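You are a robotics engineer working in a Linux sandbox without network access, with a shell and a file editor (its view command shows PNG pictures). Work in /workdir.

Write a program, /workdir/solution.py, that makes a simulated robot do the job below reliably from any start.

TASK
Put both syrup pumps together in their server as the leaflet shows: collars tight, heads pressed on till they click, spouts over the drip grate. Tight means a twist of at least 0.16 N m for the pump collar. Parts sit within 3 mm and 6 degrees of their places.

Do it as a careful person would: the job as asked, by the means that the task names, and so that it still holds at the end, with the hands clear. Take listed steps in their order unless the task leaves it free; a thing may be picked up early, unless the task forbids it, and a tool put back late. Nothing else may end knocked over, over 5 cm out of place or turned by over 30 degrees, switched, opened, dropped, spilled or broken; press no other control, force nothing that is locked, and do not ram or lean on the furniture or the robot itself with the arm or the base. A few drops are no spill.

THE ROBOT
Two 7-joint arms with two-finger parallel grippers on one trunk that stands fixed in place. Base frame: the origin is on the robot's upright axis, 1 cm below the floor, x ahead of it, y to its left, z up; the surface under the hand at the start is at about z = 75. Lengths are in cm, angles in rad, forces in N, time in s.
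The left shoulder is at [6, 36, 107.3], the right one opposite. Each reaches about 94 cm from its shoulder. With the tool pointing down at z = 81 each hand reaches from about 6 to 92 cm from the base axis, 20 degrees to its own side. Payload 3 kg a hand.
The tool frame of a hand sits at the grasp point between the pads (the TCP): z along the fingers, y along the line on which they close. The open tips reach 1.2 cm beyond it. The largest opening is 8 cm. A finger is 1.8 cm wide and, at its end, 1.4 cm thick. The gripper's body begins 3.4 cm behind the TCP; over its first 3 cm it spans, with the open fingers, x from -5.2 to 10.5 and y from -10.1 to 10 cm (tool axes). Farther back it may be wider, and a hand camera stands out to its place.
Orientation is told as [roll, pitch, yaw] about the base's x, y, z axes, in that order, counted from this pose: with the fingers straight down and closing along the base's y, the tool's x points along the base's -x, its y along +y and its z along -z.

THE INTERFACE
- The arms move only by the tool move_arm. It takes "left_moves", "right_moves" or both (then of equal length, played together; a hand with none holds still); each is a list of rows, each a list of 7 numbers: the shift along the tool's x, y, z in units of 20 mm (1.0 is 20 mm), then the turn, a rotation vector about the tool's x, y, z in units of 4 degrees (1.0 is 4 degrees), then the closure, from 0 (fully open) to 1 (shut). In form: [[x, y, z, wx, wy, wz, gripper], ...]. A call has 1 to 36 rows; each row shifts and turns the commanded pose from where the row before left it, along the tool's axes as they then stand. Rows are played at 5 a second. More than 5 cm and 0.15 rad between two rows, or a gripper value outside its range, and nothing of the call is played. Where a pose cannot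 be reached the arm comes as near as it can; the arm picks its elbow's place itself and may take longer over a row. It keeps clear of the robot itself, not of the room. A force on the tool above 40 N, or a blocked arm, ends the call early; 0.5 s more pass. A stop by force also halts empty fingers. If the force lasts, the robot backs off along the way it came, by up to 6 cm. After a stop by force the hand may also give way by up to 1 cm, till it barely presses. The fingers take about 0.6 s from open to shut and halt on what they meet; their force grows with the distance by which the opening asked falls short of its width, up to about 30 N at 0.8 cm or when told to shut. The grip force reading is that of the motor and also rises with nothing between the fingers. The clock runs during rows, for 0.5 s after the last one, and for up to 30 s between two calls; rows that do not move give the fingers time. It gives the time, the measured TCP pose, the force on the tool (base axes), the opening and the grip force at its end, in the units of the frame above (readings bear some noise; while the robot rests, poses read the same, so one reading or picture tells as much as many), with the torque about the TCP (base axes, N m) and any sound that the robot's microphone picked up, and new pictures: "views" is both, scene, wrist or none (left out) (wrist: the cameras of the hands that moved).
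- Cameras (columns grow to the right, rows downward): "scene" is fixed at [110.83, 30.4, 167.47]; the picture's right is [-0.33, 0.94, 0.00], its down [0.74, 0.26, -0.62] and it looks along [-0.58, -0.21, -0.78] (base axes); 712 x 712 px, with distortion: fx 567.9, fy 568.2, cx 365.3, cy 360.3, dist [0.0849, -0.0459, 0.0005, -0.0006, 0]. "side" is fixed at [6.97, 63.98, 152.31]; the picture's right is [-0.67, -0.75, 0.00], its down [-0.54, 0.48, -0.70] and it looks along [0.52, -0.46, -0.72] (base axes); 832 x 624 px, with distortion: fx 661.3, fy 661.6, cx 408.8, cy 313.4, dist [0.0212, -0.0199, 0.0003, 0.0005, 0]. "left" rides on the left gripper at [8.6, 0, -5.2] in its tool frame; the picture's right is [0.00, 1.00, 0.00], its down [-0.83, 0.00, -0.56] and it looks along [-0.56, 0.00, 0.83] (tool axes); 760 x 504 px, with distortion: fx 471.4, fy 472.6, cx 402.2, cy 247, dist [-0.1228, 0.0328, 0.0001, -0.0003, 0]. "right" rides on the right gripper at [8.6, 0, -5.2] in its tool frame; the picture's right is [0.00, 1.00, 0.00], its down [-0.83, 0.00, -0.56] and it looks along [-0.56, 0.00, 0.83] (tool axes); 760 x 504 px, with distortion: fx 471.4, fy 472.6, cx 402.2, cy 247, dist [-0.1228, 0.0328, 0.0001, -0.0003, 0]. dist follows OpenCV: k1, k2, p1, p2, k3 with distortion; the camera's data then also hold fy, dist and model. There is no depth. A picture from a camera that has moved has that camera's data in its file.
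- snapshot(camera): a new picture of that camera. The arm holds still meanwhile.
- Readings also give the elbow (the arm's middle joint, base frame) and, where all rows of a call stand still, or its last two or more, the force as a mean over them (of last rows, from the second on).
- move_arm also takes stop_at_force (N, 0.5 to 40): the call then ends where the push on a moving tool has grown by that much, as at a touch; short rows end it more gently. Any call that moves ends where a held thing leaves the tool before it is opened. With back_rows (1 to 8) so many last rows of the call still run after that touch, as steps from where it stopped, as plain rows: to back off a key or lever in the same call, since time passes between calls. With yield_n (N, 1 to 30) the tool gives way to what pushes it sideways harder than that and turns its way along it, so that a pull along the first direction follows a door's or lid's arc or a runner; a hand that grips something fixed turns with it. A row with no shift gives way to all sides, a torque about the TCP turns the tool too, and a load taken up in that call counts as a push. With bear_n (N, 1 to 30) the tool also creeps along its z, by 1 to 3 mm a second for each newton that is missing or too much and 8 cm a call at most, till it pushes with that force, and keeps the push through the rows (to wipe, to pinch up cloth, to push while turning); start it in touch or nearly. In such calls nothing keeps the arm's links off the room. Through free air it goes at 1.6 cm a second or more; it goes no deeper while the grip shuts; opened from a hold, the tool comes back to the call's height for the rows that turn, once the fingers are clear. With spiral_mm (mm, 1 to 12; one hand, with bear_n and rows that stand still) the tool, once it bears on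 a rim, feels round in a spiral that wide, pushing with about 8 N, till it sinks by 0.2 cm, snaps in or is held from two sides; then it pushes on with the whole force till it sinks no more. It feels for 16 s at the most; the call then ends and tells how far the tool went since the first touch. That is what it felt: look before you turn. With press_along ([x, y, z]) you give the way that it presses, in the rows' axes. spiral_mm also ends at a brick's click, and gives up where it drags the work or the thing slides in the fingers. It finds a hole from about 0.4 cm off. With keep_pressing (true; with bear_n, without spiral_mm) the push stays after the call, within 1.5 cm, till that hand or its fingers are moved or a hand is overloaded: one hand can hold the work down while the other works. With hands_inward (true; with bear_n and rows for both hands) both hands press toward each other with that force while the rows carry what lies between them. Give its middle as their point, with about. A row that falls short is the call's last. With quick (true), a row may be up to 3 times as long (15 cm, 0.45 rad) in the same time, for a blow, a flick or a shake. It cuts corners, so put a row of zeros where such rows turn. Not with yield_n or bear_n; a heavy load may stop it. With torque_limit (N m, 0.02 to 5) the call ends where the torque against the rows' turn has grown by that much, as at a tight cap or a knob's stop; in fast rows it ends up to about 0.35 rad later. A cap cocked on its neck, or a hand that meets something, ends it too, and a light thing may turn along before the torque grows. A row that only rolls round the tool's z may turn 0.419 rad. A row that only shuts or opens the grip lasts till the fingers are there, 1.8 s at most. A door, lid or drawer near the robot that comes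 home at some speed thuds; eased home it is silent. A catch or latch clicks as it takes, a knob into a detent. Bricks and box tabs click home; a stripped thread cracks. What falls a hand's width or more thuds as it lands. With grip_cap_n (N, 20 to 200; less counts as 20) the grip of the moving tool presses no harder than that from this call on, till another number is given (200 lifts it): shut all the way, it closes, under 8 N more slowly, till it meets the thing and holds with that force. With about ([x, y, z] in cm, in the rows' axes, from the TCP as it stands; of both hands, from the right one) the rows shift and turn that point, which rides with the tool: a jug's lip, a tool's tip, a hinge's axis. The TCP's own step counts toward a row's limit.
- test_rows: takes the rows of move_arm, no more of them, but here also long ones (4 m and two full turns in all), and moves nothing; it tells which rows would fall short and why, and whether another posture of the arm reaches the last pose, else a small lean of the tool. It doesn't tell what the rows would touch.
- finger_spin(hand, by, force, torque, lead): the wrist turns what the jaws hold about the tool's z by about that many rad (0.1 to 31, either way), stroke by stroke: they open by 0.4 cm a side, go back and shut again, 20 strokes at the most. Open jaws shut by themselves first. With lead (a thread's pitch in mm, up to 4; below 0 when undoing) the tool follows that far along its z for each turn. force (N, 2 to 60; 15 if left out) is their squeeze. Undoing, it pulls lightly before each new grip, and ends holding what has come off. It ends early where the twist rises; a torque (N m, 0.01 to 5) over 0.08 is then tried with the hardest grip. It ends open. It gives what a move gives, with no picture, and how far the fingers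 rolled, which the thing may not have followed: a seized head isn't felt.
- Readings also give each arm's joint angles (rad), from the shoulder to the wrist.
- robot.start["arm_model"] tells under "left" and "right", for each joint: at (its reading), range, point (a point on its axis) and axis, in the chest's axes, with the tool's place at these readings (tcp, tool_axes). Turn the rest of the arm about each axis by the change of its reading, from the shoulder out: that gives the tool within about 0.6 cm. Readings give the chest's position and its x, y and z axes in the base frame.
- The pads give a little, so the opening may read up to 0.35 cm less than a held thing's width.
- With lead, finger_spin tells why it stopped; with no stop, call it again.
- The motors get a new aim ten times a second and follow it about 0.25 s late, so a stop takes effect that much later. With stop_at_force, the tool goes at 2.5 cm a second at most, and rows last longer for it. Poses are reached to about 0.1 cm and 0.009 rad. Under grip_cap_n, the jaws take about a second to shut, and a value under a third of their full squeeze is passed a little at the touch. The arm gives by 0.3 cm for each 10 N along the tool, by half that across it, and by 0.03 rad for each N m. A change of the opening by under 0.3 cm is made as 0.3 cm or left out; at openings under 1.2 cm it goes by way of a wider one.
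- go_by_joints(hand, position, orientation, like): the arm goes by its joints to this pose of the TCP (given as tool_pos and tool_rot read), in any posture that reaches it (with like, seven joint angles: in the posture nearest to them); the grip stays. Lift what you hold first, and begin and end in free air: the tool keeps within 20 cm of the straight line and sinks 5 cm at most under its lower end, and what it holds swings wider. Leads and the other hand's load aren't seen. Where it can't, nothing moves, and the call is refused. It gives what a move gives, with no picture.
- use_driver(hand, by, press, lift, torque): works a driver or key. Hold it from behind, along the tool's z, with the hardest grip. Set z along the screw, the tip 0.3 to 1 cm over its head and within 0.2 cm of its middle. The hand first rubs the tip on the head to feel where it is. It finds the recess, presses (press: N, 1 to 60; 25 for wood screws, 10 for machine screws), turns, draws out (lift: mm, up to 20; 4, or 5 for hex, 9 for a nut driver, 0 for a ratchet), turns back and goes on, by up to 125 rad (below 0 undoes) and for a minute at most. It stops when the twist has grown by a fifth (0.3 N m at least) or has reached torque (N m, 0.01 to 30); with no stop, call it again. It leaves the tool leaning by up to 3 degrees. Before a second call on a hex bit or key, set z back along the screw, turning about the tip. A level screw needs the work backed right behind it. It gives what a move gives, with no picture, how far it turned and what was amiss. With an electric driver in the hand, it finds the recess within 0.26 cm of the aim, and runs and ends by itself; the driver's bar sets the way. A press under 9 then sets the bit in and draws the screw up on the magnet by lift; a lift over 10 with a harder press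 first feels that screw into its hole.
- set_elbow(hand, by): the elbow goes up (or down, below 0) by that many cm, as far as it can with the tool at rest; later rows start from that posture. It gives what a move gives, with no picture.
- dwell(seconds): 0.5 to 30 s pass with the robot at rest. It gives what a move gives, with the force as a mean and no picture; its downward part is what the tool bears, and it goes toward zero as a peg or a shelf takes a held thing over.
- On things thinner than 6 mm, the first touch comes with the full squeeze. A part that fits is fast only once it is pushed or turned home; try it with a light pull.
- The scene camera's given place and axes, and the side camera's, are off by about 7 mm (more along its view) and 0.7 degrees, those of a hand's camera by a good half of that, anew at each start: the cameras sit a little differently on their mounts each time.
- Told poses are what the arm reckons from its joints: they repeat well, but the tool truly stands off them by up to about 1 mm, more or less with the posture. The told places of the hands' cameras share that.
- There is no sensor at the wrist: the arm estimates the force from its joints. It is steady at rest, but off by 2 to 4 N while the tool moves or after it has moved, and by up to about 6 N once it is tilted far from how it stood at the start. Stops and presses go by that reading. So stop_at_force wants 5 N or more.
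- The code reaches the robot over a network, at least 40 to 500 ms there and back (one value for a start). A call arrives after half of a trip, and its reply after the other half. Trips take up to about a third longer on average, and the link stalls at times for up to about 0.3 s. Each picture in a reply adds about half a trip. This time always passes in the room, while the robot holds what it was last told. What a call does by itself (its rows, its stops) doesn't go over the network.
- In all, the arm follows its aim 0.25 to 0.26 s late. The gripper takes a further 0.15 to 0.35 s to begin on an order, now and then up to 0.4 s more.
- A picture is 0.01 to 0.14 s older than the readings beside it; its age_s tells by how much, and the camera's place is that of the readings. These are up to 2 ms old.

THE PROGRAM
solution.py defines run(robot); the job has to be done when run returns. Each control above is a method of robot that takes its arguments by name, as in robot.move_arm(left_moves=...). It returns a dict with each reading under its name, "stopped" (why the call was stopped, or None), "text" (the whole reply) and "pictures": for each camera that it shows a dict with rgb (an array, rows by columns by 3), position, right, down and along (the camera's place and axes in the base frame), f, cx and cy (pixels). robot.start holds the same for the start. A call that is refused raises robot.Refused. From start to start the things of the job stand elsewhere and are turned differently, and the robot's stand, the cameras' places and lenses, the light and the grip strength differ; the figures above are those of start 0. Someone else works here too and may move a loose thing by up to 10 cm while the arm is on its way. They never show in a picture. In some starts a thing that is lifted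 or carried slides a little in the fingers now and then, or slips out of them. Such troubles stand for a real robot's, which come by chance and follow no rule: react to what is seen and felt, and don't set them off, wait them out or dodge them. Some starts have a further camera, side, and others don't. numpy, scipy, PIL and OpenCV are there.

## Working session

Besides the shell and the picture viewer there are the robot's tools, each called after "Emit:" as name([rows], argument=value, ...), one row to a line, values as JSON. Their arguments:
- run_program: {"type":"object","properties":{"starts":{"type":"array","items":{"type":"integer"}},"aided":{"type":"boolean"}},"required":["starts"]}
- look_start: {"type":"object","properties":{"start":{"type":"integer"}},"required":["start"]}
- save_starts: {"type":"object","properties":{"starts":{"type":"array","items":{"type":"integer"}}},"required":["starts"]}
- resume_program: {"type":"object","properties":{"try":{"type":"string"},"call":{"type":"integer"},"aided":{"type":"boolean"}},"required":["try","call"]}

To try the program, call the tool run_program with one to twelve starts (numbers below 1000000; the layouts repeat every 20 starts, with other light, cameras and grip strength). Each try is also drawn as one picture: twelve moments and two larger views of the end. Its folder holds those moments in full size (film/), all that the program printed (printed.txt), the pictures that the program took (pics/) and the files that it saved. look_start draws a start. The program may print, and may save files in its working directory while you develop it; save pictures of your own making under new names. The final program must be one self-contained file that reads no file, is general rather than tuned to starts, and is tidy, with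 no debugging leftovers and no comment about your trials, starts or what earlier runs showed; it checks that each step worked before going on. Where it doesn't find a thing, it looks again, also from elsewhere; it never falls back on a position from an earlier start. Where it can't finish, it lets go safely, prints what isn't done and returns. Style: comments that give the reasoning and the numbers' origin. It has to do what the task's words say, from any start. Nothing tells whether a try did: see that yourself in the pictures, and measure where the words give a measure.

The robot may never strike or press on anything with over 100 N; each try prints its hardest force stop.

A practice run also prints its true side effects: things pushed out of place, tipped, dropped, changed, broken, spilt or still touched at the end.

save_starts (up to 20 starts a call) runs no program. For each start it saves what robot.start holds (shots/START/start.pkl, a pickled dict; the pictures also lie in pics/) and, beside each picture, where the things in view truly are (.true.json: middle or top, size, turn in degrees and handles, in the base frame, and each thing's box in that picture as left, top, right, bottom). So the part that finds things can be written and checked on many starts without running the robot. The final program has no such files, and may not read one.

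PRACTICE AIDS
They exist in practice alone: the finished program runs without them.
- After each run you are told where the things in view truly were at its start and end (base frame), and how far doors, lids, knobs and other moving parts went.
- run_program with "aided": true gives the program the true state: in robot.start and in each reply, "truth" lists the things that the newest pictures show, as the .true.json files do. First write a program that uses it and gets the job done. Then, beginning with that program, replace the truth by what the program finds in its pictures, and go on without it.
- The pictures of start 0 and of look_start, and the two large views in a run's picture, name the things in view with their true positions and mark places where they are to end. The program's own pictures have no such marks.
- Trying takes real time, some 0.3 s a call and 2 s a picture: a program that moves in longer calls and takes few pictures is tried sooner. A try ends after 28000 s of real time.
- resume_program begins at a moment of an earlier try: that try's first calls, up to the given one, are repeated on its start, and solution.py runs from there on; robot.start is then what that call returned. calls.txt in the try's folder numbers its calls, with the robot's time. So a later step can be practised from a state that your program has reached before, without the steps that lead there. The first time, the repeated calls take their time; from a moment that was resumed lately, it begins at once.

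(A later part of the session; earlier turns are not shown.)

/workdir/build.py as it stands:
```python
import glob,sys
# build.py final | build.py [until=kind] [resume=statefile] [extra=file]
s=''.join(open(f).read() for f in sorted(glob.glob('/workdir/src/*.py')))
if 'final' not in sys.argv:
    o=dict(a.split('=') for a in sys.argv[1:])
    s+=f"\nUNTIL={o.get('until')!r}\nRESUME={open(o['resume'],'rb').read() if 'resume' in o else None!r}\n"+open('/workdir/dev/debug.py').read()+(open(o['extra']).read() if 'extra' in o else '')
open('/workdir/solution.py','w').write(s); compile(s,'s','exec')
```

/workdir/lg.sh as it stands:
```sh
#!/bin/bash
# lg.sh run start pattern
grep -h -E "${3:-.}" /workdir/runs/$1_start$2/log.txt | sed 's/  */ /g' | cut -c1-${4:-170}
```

Emit:
run_program(starts=[150,151,152,153,154,155,156,157,158,159], aided=true)

```text
start 150: the program ran to its end; ended at 1583 s after 820 calls; force stops 0; side effects: none; picture: runs/059_start150/film.png
truly, at the start (base frame, cm): syrup server middle [56.3, -11.0, 80.1], turned -112.0 degrees; drip grate middle [33.4, -12.7, 75.4], turned -80.0 degrees; pump barrel middle [56.4, 17.8, 80.3], turned -4.0 degrees; valve ball middle [65.9, -33.9, 75.3], turned 66.0 degrees; pump spring middle [55.7, -29.9, 77.6], turned 145.0 degrees; pump plunger middle [69.0, -38.9, 78.9], turned -119.0 degrees; pump barrel middle [62.0, 31.4, 80.3], turned -156.0 degrees; valve ball middle [70.9, -29.6, 75.3], turned 0.0 degrees; pump spring middle [48.5, -40.9, 77.6], turned 15.0 degrees; pump plunger middle [33.5, -36.0, 78.9], turned 4.0 degrees; pump collar middle [35.0, 3.0, 75.6], turned -134.0 degrees; pump head middle [40.1, 14.8, 75.9], turned -167.0 degrees; pump collar middle [41.5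, 33.5, 75.6], turned 2.0 degrees; pump head middle [32.3, 29.8, 75.9], turned -1.0 degrees; drying board middle [51.8, -36.0, 75.5], turned -89.0 degrees; syrup pump leaflet middle [83.7, -27.3, 87.8], turned -91.0 degrees
truly, at the end (base frame, cm): syrup server middle [56.3, -10.9, 80.1], turned -112.0 degrees; drip grate middle [50.9, -8.7, 76.3], turned -112.0 degrees; pump barrel middle [61.8, -7.1, 82.1], turned -23.0 degrees; valve ball middle [61.8, -7.1, 78.4], turned 75.0 degrees; pump spring middle [57.7, -17.4, 82.0], turned 137.0 degrees; pump plunger middle [61.9, -7.2, 88.7], turned -129.0 degrees; pump barrel middle [57.6, -17.5, 82.1], turned -113.0 degrees; valve ball middle [57.7, -17.5, 78.4], turned 2.0 degrees; pump spring middle [61.9, -7.2, 82.0], turned 7.0 degrees; pump plunger middle [57.6, -17.5, 88.6], turned 11.0 degrees; pump collar middle [57.6, -17.5, 87.3], turned -157.0 degrees; pump head middle [53.7, -16.0, 93.1], turned -112.0 degrees; pump collar middle [61.8, -7.1, 87.3], turned -5.0 degrees; pump head middle [58.0, -5.5, 93.0], turned -113.0 degrees; applesauce cup middle [42.5, -67.3, 76.2], turned -89.0 degrees; breakfast box right front ear middle [38.8, -84.9, 74.7], turned to -0.0 degrees (shut 90.0, open 0.0)
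truly, parts that move: breakfast box right front ear turns from 90 (shut) to 0 (open) degrees: -0 at the start, -0 to -0 on the way, -0 at the end
[277 p63] spring: the collar is not seen where it was
[398 p83] collar: the collar is not seen where it was
[691 p106] head: the head is no longer between the fingers
[763 p118] head: the head was put down to be taken anew
[816 p129] Both pumps are put together.

start 151: the program ran to its end; ended at 1493 s after 874 calls; force stops 0; side effects: none; picture: runs/059_start151/film.png
truly, at the start (base frame, cm): syrup server middle [80.5, 25.4, 78.7], turned -65.0 degrees; drip grate middle [52.4, 12.5, 74.0], turned -98.0 degrees; pump barrel middle [55.2, 56.5, 78.9], turned 11.0 degrees; valve ball middle [56.7, -12.0, 73.9], turned -101.0 degrees; pump spring middle [61.6, -23.6, 74.2], turned 180.0 degrees; pump plunger middle [52.5, -22.9, 77.5], turned 126.0 degrees; pump barrel middle [69.4, 50.7, 78.9], turned -174.0 degrees; valve ball middle [46.4, -18.3, 73.9], turned 108.0 degrees; pump spring middle [71.4, -7.2, 76.2], turned -13.0 degrees; pump plunger middle [52.9, -3.4, 77.5], turned 66.0 degrees; pump collar middle [69.2, 6.7, 74.2], turned 9.0 degrees; pump head middle [53.7, 30.7, 74.5], turned 83.0 degrees; pump collar middle [89.1, 46.3, 74.2], turned -93.0 degrees; pump head middle [58.9, 39.2, 74.5], turned 59.0 degrees; drying board middle [70.5, -12.9, 74.1], turned -89.0 degrees; syrup pump leaflet middle [94.1, -16.1, 86.4], turned -92.0 degrees
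truly, at the end (base frame, cm): syrup server middle [80.4, 25.4, 78.7], turned -65.0 degrees; drip grate middle [75.2, 22.9, 74.9], turned -64.0 degrees; pump barrel middle [86.2, 22.0, 80.7], turned 114.0 degrees; pump spring middle [86.2, 21.8, 80.6], turned -30.0 degrees; pump plunger middle [81.4, 32.1, 87.2], turned 118.0 degrees; pump barrel middle [81.4, 32.1, 80.7], turned -156.0 degrees; valve ball middle [81.3, 32.0, 76.9], turned 115.0 degrees; pump spring middle [81.3, 32.0, 80.6], turned -19.0 degrees; pump plunger middle [86.2, 21.9, 87.2], turned -43.0 degrees; pump collar middle [81.4, 32.1, 85.9], turned 3.0 degrees; pump head middle [77.6, 30.3, 91.7], turned -64.0 degrees; pump collar middle [86.2, 22.0, 85.9], turned -114.0 degrees; pump head middle [82.4, 20.2, 91.7], turned -65.0 degrees
truly, parts that move: breakfast box inner wall turns from 90 (shut) to 0 (open) degrees: 0 at the start, 0 to 0 on the way, 0 at the end
[305 p65] spring: the spring did not go in
[870 p113] Both pumps are put together.

start 152: the program ran to its end; ended at 1308 s after 739 calls; force stops 0; side effects: none; picture: runs/059_start152/film.png
truly, at the start (base frame, cm): syrup server middle [52.7, 12.0, 79.1], turned -95.0 degrees; drip grate middle [34.7, 16.0, 74.4], turned -89.0 degrees; pump barrel middle [60.0, 33.9, 79.3], turned -86.0 degrees; valve ball middle [70.8, 5.9, 74.3], turned 118.0 degrees; pump spring middle [35.8, -12.4, 75.8], turned -119.0 degrees; pump plunger middle [56.8, -30.1, 77.9], turned 168.0 degrees; pump barrel middle [74.4, 45.0, 79.3], turned 138.0 degrees; valve ball middle [51.0, -26.7, 74.3], turned -73.0 degrees; pump spring middle [68.7, -12.6, 75.8], turned -66.0 degrees; pump plunger middle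 [72.9, 0.4, 77.9], turned 63.0 degrees; pump collar middle [69.3, 25.1, 74.6], turned -20.0 degrees; pump head middle [39.2, 34.0, 74.9], turned -152.0 degrees; pump collar middle [62.0, 51.1, 74.6], turned -168.0 degrees; pump head middle [37.7, 52.8, 74.9], turned -172.0 degrees; drying board middle [53.8, -14.8, 74.5], turned -90.0 degrees
truly, at the end (base frame, cm): syrup server middle [52.7, 12.0, 79.1], turned -95.0 degrees; drip grate middle [46.9, 12.4, 75.3], turned -95.0 degrees; pump barrel middle [56.9, 17.3, 81.1], turned -95.0 degrees; valve ball middle [55.9, 6.1, 77.3], turned 118.0 degrees; pump spring middle [56.9, 17.2, 81.0], turned -80.0 degrees; pump plunger middle [56.0, 6.2, 87.6], turned 161.0 degrees; pump barrel middle [56.0, 6.1, 81.1], turned 174.0 degrees; valve ball middle [57.0, 17.2, 77.3], turned -29.0 degrees; pump spring middle [56.1, 6.0, 81.0], turned -76.0 degrees; pump plunger middle [56.9, 17.3, 87.6], turned 57.0 degrees; pump collar middle [56.0, 6.1, 86.3], turned -27.0 degrees; pump head middle [52.8, 17.7, 92.1], turned -95.0 degrees; pump collar middle [56.9, 17.3, 86.3], turned -173.0 degrees; pump head middle [51.8, 6.5, 92.1], turned -95.0 degrees; breakfast box right side middle [39.6, -75.1, 73.7], turned to 0.0 degrees (shut 90.0, open 0.0); breakfast box right front ear middle [39.6, -63.3, 73.7], turned to -0.0 degrees (shut 90.0, open 0.0)
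truly, parts that move: breakfast box right side turns from 90 (shut) to 0 (open) degrees: 0 at the start, 0 to 0 on the way, 0 at the end; breakfast box right front ear turns from 90 (shut) to 0 (open) degrees: -0 at the start, -0 to -0 on the way, -0 at the end; breakfast box inner wall turns from 90 (shut) to 0 (open) degrees: 0 at the start, 0 to 0 on the way, 0 at the end; breakfast box wall top turns from 90 (shut) to 0 (open) degrees: -0 at the start, -0 to -0 on the way, -0 at the end
[186 p45] barrel: the barrel is not seen where it was
[683 p110] head: the head is no longer between the fingers
[735 p121] Both pumps are put together.

start 153: the program ran to its end; ended at 1234 s after 699 calls; force stops 0; side effects: none; picture: runs/059_start153/film.png
truly, at the start (base frame, cm): syrup server middle [46.6, 10.2, 80.1], turned -90.0 degrees; drip grate middle [27.4, 8.8, 75.4], turned -88.0 degrees; pump barrel middle [67.3, 25.5, 80.3], turned 28.0 degrees; valve ball middle [61.6, -14.5, 75.3], turned -57.0 degrees; pump spring middle [34.6, -9.0, 76.8], turned -53.0 degrees; pump plunger middle [61.9, -22.2, 78.9], turned 76.0 degrees; pump barrel middle [50.2, 38.5, 80.3], turned -56.0 degrees; valve ball middle [28.4, -23.9, 75.3], turned 155.0 degrees; pump spring middle [62.1, 0.2, 76.8], turned -123.0 degrees; pump plunger middle [28.2, -9.1, 78.9], turned 112.0 degrees; pump collar middle [54.4, 49.9, 75.6], turned -95.0 degrees; pump head middle [27.4, 31.9, 75.9], turned 6.0 degrees; pump collar middle [38.9, 32.9, 75.6], turned 63.0 degrees; pump head middle [28.9, 44.3, 75.9], turned 112.0 degrees; syrup pump leaflet middle [78.9, -15.6, 87.8], turned -90.0 degrees; drying board middle [46.5, -20.4, 75.5], turned -88.0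 degrees
truly, at the end (base frame, cm): syrup server middle [46.7, 10.2, 80.1], turned -90.0 degrees; drip grate middle [40.7, 10.2, 76.3], turned -90.0 degrees; pump barrel middle [50.4, 15.7, 82.1], turned -1.0 degrees; valve ball middle [50.5, 15.8, 78.3], turned -56.0 degrees; pump spring middle [50.4, 15.7, 82.0], turned -43.0 degrees; pump plunger middle [50.5, 15.7, 88.6], turned 76.0 degrees; pump barrel middle [50.3, 4.6, 82.1], turned -91.0 degrees; valve ball middle [50.3, 4.6, 78.3], turned 158.0 degrees; pump spring middle [50.3, 4.6, 82.0], turned -123.0 degrees; pump plunger middle [50.3, 4.5, 88.6], turned 109.0 degrees; pump collar middle [50.4, 15.7, 87.3], turned -94.0 degrees; pump head middle [46.2, 4.5, 93.1], turned -90.0 degrees; pump collar middle [50.3, 4.6, 87.3], turned 62.0 degrees; pump head middle [46.3, 15.6, 93.1], turned -89.0 degrees; breakfast box right front ear middle [33.8, -69.3, 74.7], turned to -0.0 degrees (shut 90.0, open 0.0); breakfast box right side middle [34.2, -81.1, 74.7], turned to 0.0 degrees (shut 90.0, open 0.0)
truly, parts that move: breakfast box right front ear turns from 90 (shut) to 0 (open) degrees: -0 at the start, -0 to -0 on the way, -0 at the end; breakfast box right side turns from 90 (shut) to 0 (open) degrees: 0 at the start, 0 to 0 on the way, 0 at the end; breakfast box inner wall turns from 90 (shut) to 0 (open) degrees: 0 at the start, 0 to 0 on the way, 0 at the end
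[695 p111] Both pumps are put together.

start 154: the program ran to its end; ended at 1311 s after 721 calls; force stops 0; side effects: none; picture: runs/059_start154/film.png
truly, at the start (base frame, cm): syrup server middle [54.6, 6.3, 79.6], turned -84.0 degrees; drip grate middle [38.2, 5.8, 74.9], turned -86.0 degrees; pump barrel middle [74.7, 33.7, 79.8], turned 161.0 degrees; valve ball middle [42.9, -13.1, 74.8], turned -13.0 degrees; pump spring middle [73.6, -7.4, 76.3], turned -4.0 degrees; pump plunger middle [70.7, -29.4, 78.4], turned -109.0 degrees; pump barrel middle [58.7, 45.3, 79.8], turned 26.0 degrees; valve ball middle [59.2, -32.4, 74.8], turned 13.0 degrees; pump spring middle [41.4, -8.5, 76.3], turned 147.0 degrees; pump plunger middle [69.7, 4.9, 78.4], turned -169.0 degrees; pump collar middle [42.4, 51.8, 75.1], turned -177.0 degrees; pump head middle [38.6, 27.9, 75.4], turned -43.0 degrees; pump collar middle [56.3, 34.9, 75.1], turned -84.0 degrees; pump head middle [41.6, 40.1, 75.4], turned 92.0 degrees; syrup pump leaflet middle [88.2, -9.7, 87.3], turned -81.0 degrees; drying board middle [59.0, -19.4, 75.0], turned -86.0 degrees
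truly, at the end (base frame, cm): syrup server middle [54.6, 6.3, 79.6], turned -84.0 degrees; drip grate middle [48.7, 5.7, 75.8], turned -84.0 degrees; pump barrel middle [58.9, 1.1, 81.6], turned -175.0 degrees; valve ball middle [57.7, 12.2, 77.8], turned -1.0 degrees; pump spring middle [57.7, 12.3, 81.5], turned 0.0 degrees; pump plunger middle [57.7, 12.3, 88.1], turned -74.0 degrees; pump barrel middle [57.7, 12.3, 81.6], turned 5.0 degrees; valve ball middle [58.9, 1.0, 77.8], turned 26.0 degrees; pump spring middle [58.8, 1.1, 81.5], turned 151.0 degrees; pump plunger middle [58.9, 1.1, 88.1], turned -164.0 degrees; pump collar middle [58.9, 1.1, 86.8], turned -172.0 degrees; pump head middle [53.5, 11.8, 92.7], turned -84.0 degrees; pump collar middle [57.7, 12.3, 86.8], turned -79.0 degrees; pump head middle [54.7, 0.6, 92.6], turned -83.0 degrees
truly, parts that move: breakfast box right front ear turns from 90 (shut) to 0 (open) degrees: -0 at the start, -0 to -0 on the way, -0 at the end; breakfast box wall top turns from 90 (shut) to 0 (open) degrees: -0 at the start, -0 to -0 on the way, -0 at the end
[717 p111] Both pumps are put together.

start 155: the program ran to its end; ended at 1594 s after 775 calls; force stops 0; side effects: none; picture: runs/059_start155/film.png
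truly, at the start (base frame, cm): syrup server middle [69.1, 8.3, 79.5], turned -111.0 degrees; drip grate middle [45.6, 4.2, 74.8], turned -89.0 degrees; pump barrel middle [59.9, 44.7, 79.7], turned -8.0 degrees; valve ball middle [41.8, -27.6, 74.7], turned 161.0 degrees; pump spring middle [58.8, -7.3, 75.0], turned 175.0 degrees; pump plunger middle [70.2, -11.9, 79.1], turned -65.0 degrees; pump barrel middle [80.4, 29.6, 79.7], turned -79.0 degrees; valve ball middle [76.7, -9.7, 74.7], turned -127.0 degrees; pump spring middle [71.7, -31.6, 75.0], turned -172.0 degrees; pump plunger middle [48.3, -10.8, 78.3], turned 29.0 degrees; pump collar middle [62.4, 33.7, 75.0], turned 25.0 degrees; pump head middle [50.2, 33.2, 75.3], turned 74.0 degrees; pump collar middle [70.4, 34.7, 75.0], turned 166.0 degrees; pump head middle [59.1, 54.1, 75.3], turned 85.0 degrees; drying board middle [62.5, -19.0, 74.9], turned -92.0 degrees; syrup pump leaflet middle [93.5, -18.7, 87.2], turned -98.0 degrees
truly, at the end (base frame, cm): syrup server middle [69.1, 8.3, 79.5], turned -111.0 degrees; drip grate middle [63.6, 10.4, 75.7], turned -111.0 degrees; pump barrel middle [74.6, 12.2, 81.5], turned -22.0 degrees; valve ball middle [74.5, 12.2, 77.8], turned 152.0 degrees; pump plunger middle [70.5, 1.8, 88.0], turned -71.0 degrees; pump barrel middle [70.5, 1.8, 81.5], turned -112.0 degrees; pump spring middle [74.6, 12.3, 81.4], turned -41.0 degrees; pump plunger middle [74.5, 12.2, 88.0], turned 20.0 degrees; pump collar middle [70.5, 1.8, 86.7], turned -13.0 degrees; pump head middle [66.6, 3.3, 92.6], turned -112.0 degrees; pump collar middle [74.6, 12.2, 86.7], turned 158.0 degrees; pump head middle [70.6, 13.7, 92.5], turned -111.0 degrees; breakfast box right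 side middle [44.4, -77.4, 74.1], turned to 0.0 degrees (shut 90.0, open 0.0); breakfast box right front ear middle [45.2, -65.7, 74.1], turned to -0.0 degrees (shut 90.0, open 0.0)
truly, parts that move: breakfast box inner wall turns from 90 (shut) to 0 (open) degrees: 0 at the start, 0 to 0 on the way, 0 at the end; breakfast box right side turns from 90 (shut) to 0 (open) degrees: 0 at the start, 0 to 0 on the way, 0 at the end; breakfast box right front ear turns from 90 (shut) to 0 (open) degrees: -0 at the start, -0 to -0 on the way, -0 at the end; breakfast box wall top turns from 90 (shut) to 0 (open) degrees: -0 at the start, -0 to -0 on the way, -0 at the end
[125 p33] grate: the grate was put down to be taken anew
[321 p69] spring: the spring can't be brought to its place in this grip
[771 p117] Both pumps are put together.

start 156: the program ran to its end; ended at 1288 s after 718 calls; force stops 0; side effects: none; picture: runs/059_start156/film.png
truly, at the start (base frame, cm): syrup server middle [53.3, -0.7, 79.0], turned -91.0 degrees; drip grate middle [33.6, -12.2, 74.3], turned 92.0 degrees; pump barrel middle [75.9, 8.7, 79.2], turned 10.0 degrees; valve ball middle [59.3, -25.9, 75.0], turned 9.0 degrees; pump spring middle [67.6, 0.0, 75.6], turned 22.0 degrees; pump plunger middle [53.1, -16.2, 77.8], turned 171.0 degrees; pump barrel middle [81.4, 23.3, 79.2], turned -174.0 degrees; valve ball middle [40.8, -30.6, 74.2], turned 37.0 degrees; pump spring middle [47.1, -45.0, 75.6], turned -54.0 degrees; pump plunger middle [44.8, -15.8, 77.8], turned -20.0 degrees; pump collar middle [51.7, 19.1, 74.5], turned 144.0 degrees; pump head middle [41.4, 23.7, 74.7], turned 49.0 degrees; pump collar middle [39.3, 40.4, 74.5], turned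 144.0 degrees; pump head middle [60.1, 33.0, 74.7], turned 100.0 degrees; drying board middle [54.3, -29.6, 74.4], turned -98.0 degrees; syrup pump leaflet middle [81.8, -23.4, 86.6], turned -88.0 degrees
truly, at the end (base frame, cm): syrup server middle [53.3, -0.7, 79.0], turned -91.0 degrees; drip grate middle [47.3, -0.6, 75.2], turned 89.0 degrees; pump barrel middle [56.9, -6.3, 81.0], turned -2.0 degrees; valve ball middle [56.9, -6.2, 77.2], turned 10.0 degrees; pump spring middle [56.9, -6.4, 80.8], turned 20.0 degrees; pump plunger middle [56.9, -6.3, 87.5], turned 167.0 degrees; pump barrel middle [57.1, 4.9, 81.0], turned 178.0 degrees; valve ball middle [57.2, 4.9, 77.2], turned 49.0 degrees; pump spring middle [57.1, 4.9, 80.8], turned -56.0 degrees; pump plunger middle [57.1, 4.9, 87.5], turned -20.0 degrees; pump collar middle [57.1, 4.9, 86.1], turned 143.0 degrees; pump head middle [53.0, 4.9, 92.0], turned -91.0 degrees; pump collar middle [56.9, -6.3, 86.1], turned 143.0 degrees; pump head middle [52.7, -6.2, 92.0], turned -92.0 degrees; breakfast box right front ear middle [33.1, -76.4, 73.5], turned to -0.0 degrees (shut 90.0, open 0.0); applesauce cup middle [38.6, -59.2, 75.1], turned -95.0 degrees
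truly, parts that move: breakfast box right front ear turns from 90 (shut) to 0 (open) degrees: -0 at the start, -0 to -0 on the way, -0 at the end
[714 p108] Both pumps are put together.

start 157: the program ran to its end; ended at 1316 s after 709 calls; force stops 0; side effects: none; picture: runs/059_start157/film.png
truly, at the start (base frame, cm): syrup server middle [56.1, 0.2, 80.0], turned -99.0 degrees; drip grate middle [33.7, -7.0, 75.3], turned 81.0 degrees; pump barrel middle [66.7, 20.2, 80.2], turned -138.0 degrees; valve ball middle [28.2, -29.6, 75.2], turned -26.0 degrees; pump spring middle [55.0, -16.6, 76.6], turned 84.0 degrees; pump plunger middle [42.5, -12.3, 75.4], turned -10.0 degrees; pump barrel middle [64.9, 35.1, 80.2], turned -123.0 degrees; valve ball middle [40.1, -9.9, 75.2], turned 69.0 degrees; pump spring middle [29.0, -25.8, 76.6], turned 1.0 degrees; pump plunger middle [63.3, -26.8, 78.8], turned 58.0 degrees; pump collar middle [43.3, 20.4, 75.5], turned 83.0 degrees; pump head middle [38.9, 33.9, 75.7], turned -179.0 degrees; pump collar middle [51.3, 25.7, 75.5], turned -165.0 degrees; pump head middle [54.5, 37.6, 75.7], turned 170.0 degrees; syrup pump leaflet middle [81.4, -23.0, 87.6], turned -91.0 degrees; drying board middle [47.0, -29.3, 75.4], turned -101.0 degrees
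truly, at the end (base frame, cm): syrup server middle [56.1, 0.2, 80.0], turned -99.0 degrees; drip grate middle [50.3, 1.2, 76.2], turned 81.0 degrees; pump barrel middle [60.7, 5.1, 82.0], turned 170.0 degrees; valve ball middle [58.9, -5.9, 78.2], turned -14.0 degrees; pump spring middle [60.6, 5.2, 81.8], turned 91.0 degrees; pump plunger middle [58.8, -5.9, 88.4], turned 115.0 degrees; pump barrel middle [58.8, -5.9, 82.0], turned -99.0 degrees; valve ball middle [60.7, 5.1, 78.2], turned 87.0 degrees; pump spring middle [58.8, -5.9, 81.8], turned 6.0 degrees; pump plunger middle [60.7, 5.2, 88.5], turned 61.0 degrees; pump collar middle [58.8, -5.9, 87.1], turned 88.0 degrees; pump head middle [56.6, 5.8, 93.0], turned -98.0 degrees; pump collar middle [60.7, 5.1, 87.1], turned -161.0 degrees; pump head middle [54.7, -5.3, 93.0], turned -99.0 degrees; breakfast box right front ear middle [30.9, -76.8, 74.5], turned to -0.0 degrees (shut 90.0, open 0.0); applesauce cup middle [36.4, -59.6, 76.1], turned -95.0 degrees
truly, parts that move: breakfast box wall top turns from 90 (shut) to 0 (open) degrees: -0 at the start, -0 to -0 on the way, -0 at the end; breakfast box right front ear turns from 90 (shut) to 0 (open) degrees: -0 at the start, -0 to -0 on the way, -0 at the end; breakfast box inner wall turns from 90 (shut) to 0 (open) degrees: 0 at the start, 0 to 0 on the way, 0 at the end
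[361 p74] plunger: the plunger was put down to be taken anew
[705 p111] Both pumps are put together.

start 158: the program ran to its end; ended at 1438 s after 769 calls; force stops 0; side effects: none; picture: runs/059_start158/film.png
truly, at the start (base frame, cm): syrup server middle [58.0, -2.7, 80.4], turned 177.0 degrees; drip grate middle [35.7, 0.2, 75.7], turned -94.0 degrees; pump barrel middle [61.8, 14.6, 80.6], turned 71.0 degrees; valve ball middle [27.2, 1.7, 75.6], turned 22.0 degrees; pump spring middle [49.4, -21.9, 77.0], turned 36.0 degrees; pump plunger middle [56.5, -42.8, 80.0], turned 15.0 degrees; pump barrel middle [61.8, 33.9, 80.6], turned -10.0 degrees; valve ball middle [55.2, -34.9, 76.4], turned 74.0 degrees; pump spring middle [29.9, -14.4, 77.0], turned 91.0 degrees; pump plunger middle [65.1, -22.1, 79.2], turned 41.0 degrees; pump collar middle [51.8, 21.8, 75.9], turned -93.0 degrees; pump head middle [36.4, 18.0, 76.2], turned -169.0 degrees; pump collar middle [40.9, 28.5, 75.9], turned 26.0 degrees; pump head middle [75.4, 12.4, 76.2], turned 79.0 degrees; drying board middle [49.3, -34.7, 75.8], turned -91.0 degrees; syrup pump leaflet middle [78.7, -37.8, 88.1], turned -91.0 degrees
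truly, at the end (base frame, cm): syrup server middle [58.0, -2.6, 80.4], turned 177.0 degrees; drip grate middle [58.3, 3.3, 76.6], turned -3.0 degrees; pump barrel middle [63.4, -6.6, 82.4], turned 87.0 degrees; valve ball middle [63.5, -6.5, 78.6], turned 23.0 degrees; pump spring middle [52.3, -6.1, 82.2], turned 47.0 degrees; pump plunger middle [52.2, -6.0, 88.9], turned 14.0 degrees; pump barrel middle [52.2, -6.1, 82.4], turned -4.0 degrees; valve ball middle [52.2, -6.1, 78.6], turned 77.0 degrees; pump spring middle [63.4, -6.6, 82.2], turned 87.0 degrees; pump plunger middle [63.5, -6.6, 88.9], turned 36.0 degrees; pump collar middle [52.2, -6.1, 87.5], turned -96.0 degrees; pump head middle [52.4, -1.9, 93.4], turned 177.0 degrees; pump collar middle [63.4, -6.6, 87.5], turned 22.0 degrees; pump head middle [63.6, -2.4, 93.4], turned 178.0 degrees; applesauce cup middle [37.1, -63.9, 76.5], turned -94.0 degrees; breakfast box right front ear middle [31.9, -81.2, 74.9], turned to -0.0 degrees (shut 90.0, open 0.0)
truly, parts that move: breakfast box inner wall turns from 90 (shut) to 0 (open) degrees: 0 at the start, 0 to 0 on the way, 0 at the end; breakfast box right front ear turns from 90 (shut) to 0 (open) degrees: -0 at the start, -0 to -0 on the way, -0 at the end
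[686 p101] head: the server is not seen where it was
[765 p118] Both pumps are put together.

start 159: the program ran to its end; ended at 1394 s after 738 calls; force stops 0; side effects: none; picture: runs/059_start159/film.png
truly, at the start (base frame, cm): syrup server middle [53.4, 11.4, 79.6], turned 175.0 degrees; drip grate middle [34.9, 6.6, 74.9], turned 93.0 degrees; pump barrel middle [64.4, 30.3, 79.8], turned -80.0 degrees; valve ball middle [35.0, -6.8, 74.8], turned -104.0 degrees; pump spring middle [36.8, -18.8, 76.3], turned -138.0 degrees; pump plunger middle [63.8, -4.1, 78.4], turned -82.0 degrees; pump barrel middle [43.2, 51.6, 79.8], turned 4.0 degrees; valve ball middle [42.3, -7.1, 74.8], turned 89.0 degrees; pump spring middle [48.9, -7.6, 76.3], turned -111.0 degrees; pump plunger middle [49.1, -18.6, 79.2], turned 107.0 degrees; pump collar middle [65.6, 48.7, 75.1], turned -159.0 degrees; pump head middle [32.6, 28.2, 75.4], turned 47.0 degrees; pump collar middle [53.0, 34.2, 75.1], turned -75.0 degrees; pump head middle [31.4, 44.3, 75.4], turned 169.0 degrees; syrup pump leaflet middle [81.5, -11.5, 87.3], turned -88.0 degrees; drying board middle [51.5, -21.0, 75.0], turned -89.0 degrees
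truly, at the end (base frame, cm): syrup server middle [53.5, 11.4, 79.6], turned 175.0 degrees; drip grate middle [54.0, 17.2, 75.8], turned -5.0 degrees; pump barrel middle [58.7, 7.2, 81.6], turned -96.0 degrees; valve ball middle [58.8, 7.2, 77.8], turned -99.0 degrees; pump spring middle [58.7, 7.1, 81.5], turned -144.0 degrees; pump plunger middle [47.5, 8.2, 88.1], turned -89.0 degrees; pump barrel middle [47.6, 8.2, 81.6], turned -6.0 degrees; valve ball middle [47.5, 8.1, 77.8], turned 90.0 degrees; pump spring middle [47.5, 8.1, 81.5], turned -121.0 degrees; pump plunger middle [58.7, 7.2, 88.1], turned 102.0 degrees; pump collar middle [58.7, 7.2, 86.8], turned -165.0 degrees; pump head middle [58.9, 11.4, 92.5], turned 177.0 degrees; pump collar middle [47.6, 8.2, 86.8], turned -81.0 degrees; pump head middle [47.9, 12.3, 92.6], turned 175.0 degrees; breakfast box right front ear middle [37.0, -66.3, 74.2], turned to -0.0 degrees (shut 90.0, open 0.0); breakfast box right side middle [37.4, -78.1, 74.2], turned to 0.0 degrees (shut 90.0, open 0.0)
truly, parts that move: breakfast box inner wall turns from 90 (shut) to 0 (open) degrees: 0 at the start, 0 to 0 on the way, 0 at the end; breakfast box wall top turns from 90 (shut) to 0 (open) degrees: -0 at the start, -0 to -0 on the way, -0 at the end; breakfast box right front ear turns from 90 (shut) to 0 (open) degrees: -0 at the start, -0 to -0 on the way, -0 at the end; breakfast box left front ear turns from 90 (shut) to 0 (open) degrees: -0 at the start, -0 to -0 on the way, -0 at the end; breakfast box right side turns from 90 (shut) to 0 (open) degrees: 0 at the start, 0 to 0 on the way, 0 at the end
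[650 p99] head: the head did not go in
[734 p114] Both pumps are put together.
```

```bash
cd /workdir && python3 build.py final && cmp solution.py data/final_058.py && echo same && wc -l solution.py && python3 t94.py 059 2>&1 | head -60 | cut -c1-200
```

```text
same
2446 solution.py
059_150 -112 [ 0.1 -0.   0. ] t1 y0 [-0.04  0.05 -0.1 ] t2 y-1 ['r0.0', 'l0.4', 'l0.8', 'r0.0']
059_151 -65 [-0.02  0.03  0.  ] t0 y1 [-0.04  0.12  0.  ] t0 y0 ['l0.2', 'l0.4']
059_152 -95 [-0.09  0.1   0.  ] t1 y0 [-0.04  0.08  0.  ] t1 y0 ['r0.0', 'l0.2', 'l0.2']
059_153 -90 [ 0.1 -0.   0. ] t0 y0 [0.2 0.1 0. ] t0 y1 ['l0.6', 'l0.8']
059_154 -84 [ 0.02 -0.02  0.1 ] t1 y0 [0.08 0.   0.  ] t1 y1 ['r0.0', 'l0.2']
059_155 -111 [-0.04 -0.04  0.1 ] t1 y-1 [ 0.02 -0.03  0.  ] t0 y0 ['l0.0', 'l0.2']
059_156 -91 [0.01 0.1  0.  ] t1 y0 [-0.09 -0.    0.  ] t1 y-1 ['r0.0', 'l0.2']
059_157 -99 [-0.01  0.12  0.  ] t1 y1 [ 0.05 -0.02  0.  ] t1 y0 ['r0.0', 'l0.2']
059_158 177 [0.03 0.09 0.  ] t1 y0 [0.02 0.01 0.  ] t0 y1 ['l0.0', 'l0.0', 'l0.2']
059_159 175 [ 0.22  0.03 -0.1 ] t1 y2 [0.06 0.09 0.  ] t1 y0 ['l0.4', 'l0.2', 'l0.4']
grate 10 [0.01 0.02 0.  ] [0.05 0.07 0.  ] [0.1  0.1  0.14 0.15] 0
barrel 20 [-0.01  0.01  0.  ] [0.04 0.06 0.  ] [0.1  0.1  0.1  0.14] 0
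ball 20 [-0.    0.02  0.02] [0.06 0.07 0.04] [0.13 0.14 0.14 0.16] 47
spring 20 [0.01 0.01 0.02] [0.07 0.08 0.05] [0.15 0.15 0.16 0.23] 180
plunger 20 [-0.    0.01  0.  ] [0.06 0.06 0.03] [0.14 0.14 0.14 0.16] 1
collar 20 [-0.01  0.01  0.02] [0.04 0.06 0.05] [0.11 0.11 0.11 0.15] 0
head 20 [0.03 0.04 0.  ] [0.08 0.05 0.04] [0.12 0.13 0.22 0.24] 2
```

```bash
cd /workdir && ./lg.sh 059 159 'head|spout' 200 | tail -70
```

```text
[624 p95] ===== head (-5.6, 3.7) 1173.7
[624 p95] pick head left [29.46 31.08 73.95] lean 0.4 
[635 p97] picked head [-0.05 0.01 0.07] a0.1 t1/0 33.3
[635 p97] way head (48, [3, 3, 9, 9, 9, 8, 8, 8, 15, 16, 20, 21])
[640 p98] load head None [-0.16 0.11 0.09] a-0.7 t1/0 -> [-0.96 -0.12 0.63] a2.3 t1/4
[643 p99] load head None [-0.91 -0.11 0.62] a2.2 t4/0 -> [-0.96 -0.12 0.66] a1.9 t4/0
[650 p99] ! head: the head did not go in
[650 p99] put_down head
[650 p99] way head (32, [21, 21, 19, 18, 17, 17, 18, 18])
[658 p100] load head None [-0.99 -0.13 0.37] a2.2 t8/1 -> [-0.99 -0.24 0.47] a4.4 t8/1
[661 p100] pick head left [29.85 -4. 73.95] lean 0.2 
[673 p102] picked head [-0.08 0.07 0.06] a0.2 t1/0 33.5
[673 p102] way head (32, [8, 8, 11, 15, 15, 16, 21, 21])
[678 p103] load head None [-0.06 0.05 0. ] a-0.3 t1/0 -> [-0.28 0.08 0.01] a-1.6 t1/3
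[681 p104] load head None [-0.28 0.08 0.06] a-1.8 t2/0 -> [-0.27 0.07 0.06] a-1.8 t2/0
[694 p106] inspect head [-0.13 -0.16 -0.12] [0. 0. 0.04] [ 0.03 -0. -0.06] a-0.0 t2/0 [16.85 20.15]
[694 p106] ===== head (5.6, 3.7) 1317.2
[694 p106] pick head left [30.54 40.24 73.95] lean 0.4 
[705 p108] picked head [-0.02 -0.03 0.06] a0.3 t1/0 34.0
[705 p108] way head (39, [2, 2, 2, 2, 17, 17, 17, 18, 21, 21])
[712 p109] load head None [-0.07 0.1 0.04] a-0.2 t1/0 -> [-0.1 0.07 0.01] a-0.7 t1/0
[715 p110] load head None [-0.09 0.02 0.03] a-0.1 t1/0 -> [-0.09 0.02 0.04] a-0.2 t1/0
[728 p112] inspect head [0.03 0.01 0.22] [0. 0. 0.01] [ 0.06 -0. 0.07] a0.3 t1/0 [17.15 20.15]
[728 p112] ===== head (-5.6, 3.7) 1377.3
[734 p114] inspect head [ 0.04 -0.02 -0. ] [0. 0. 0.03] [ 0.01 0.01 -0.05] a-0.2 t1/0 [17.05 20.15]
```

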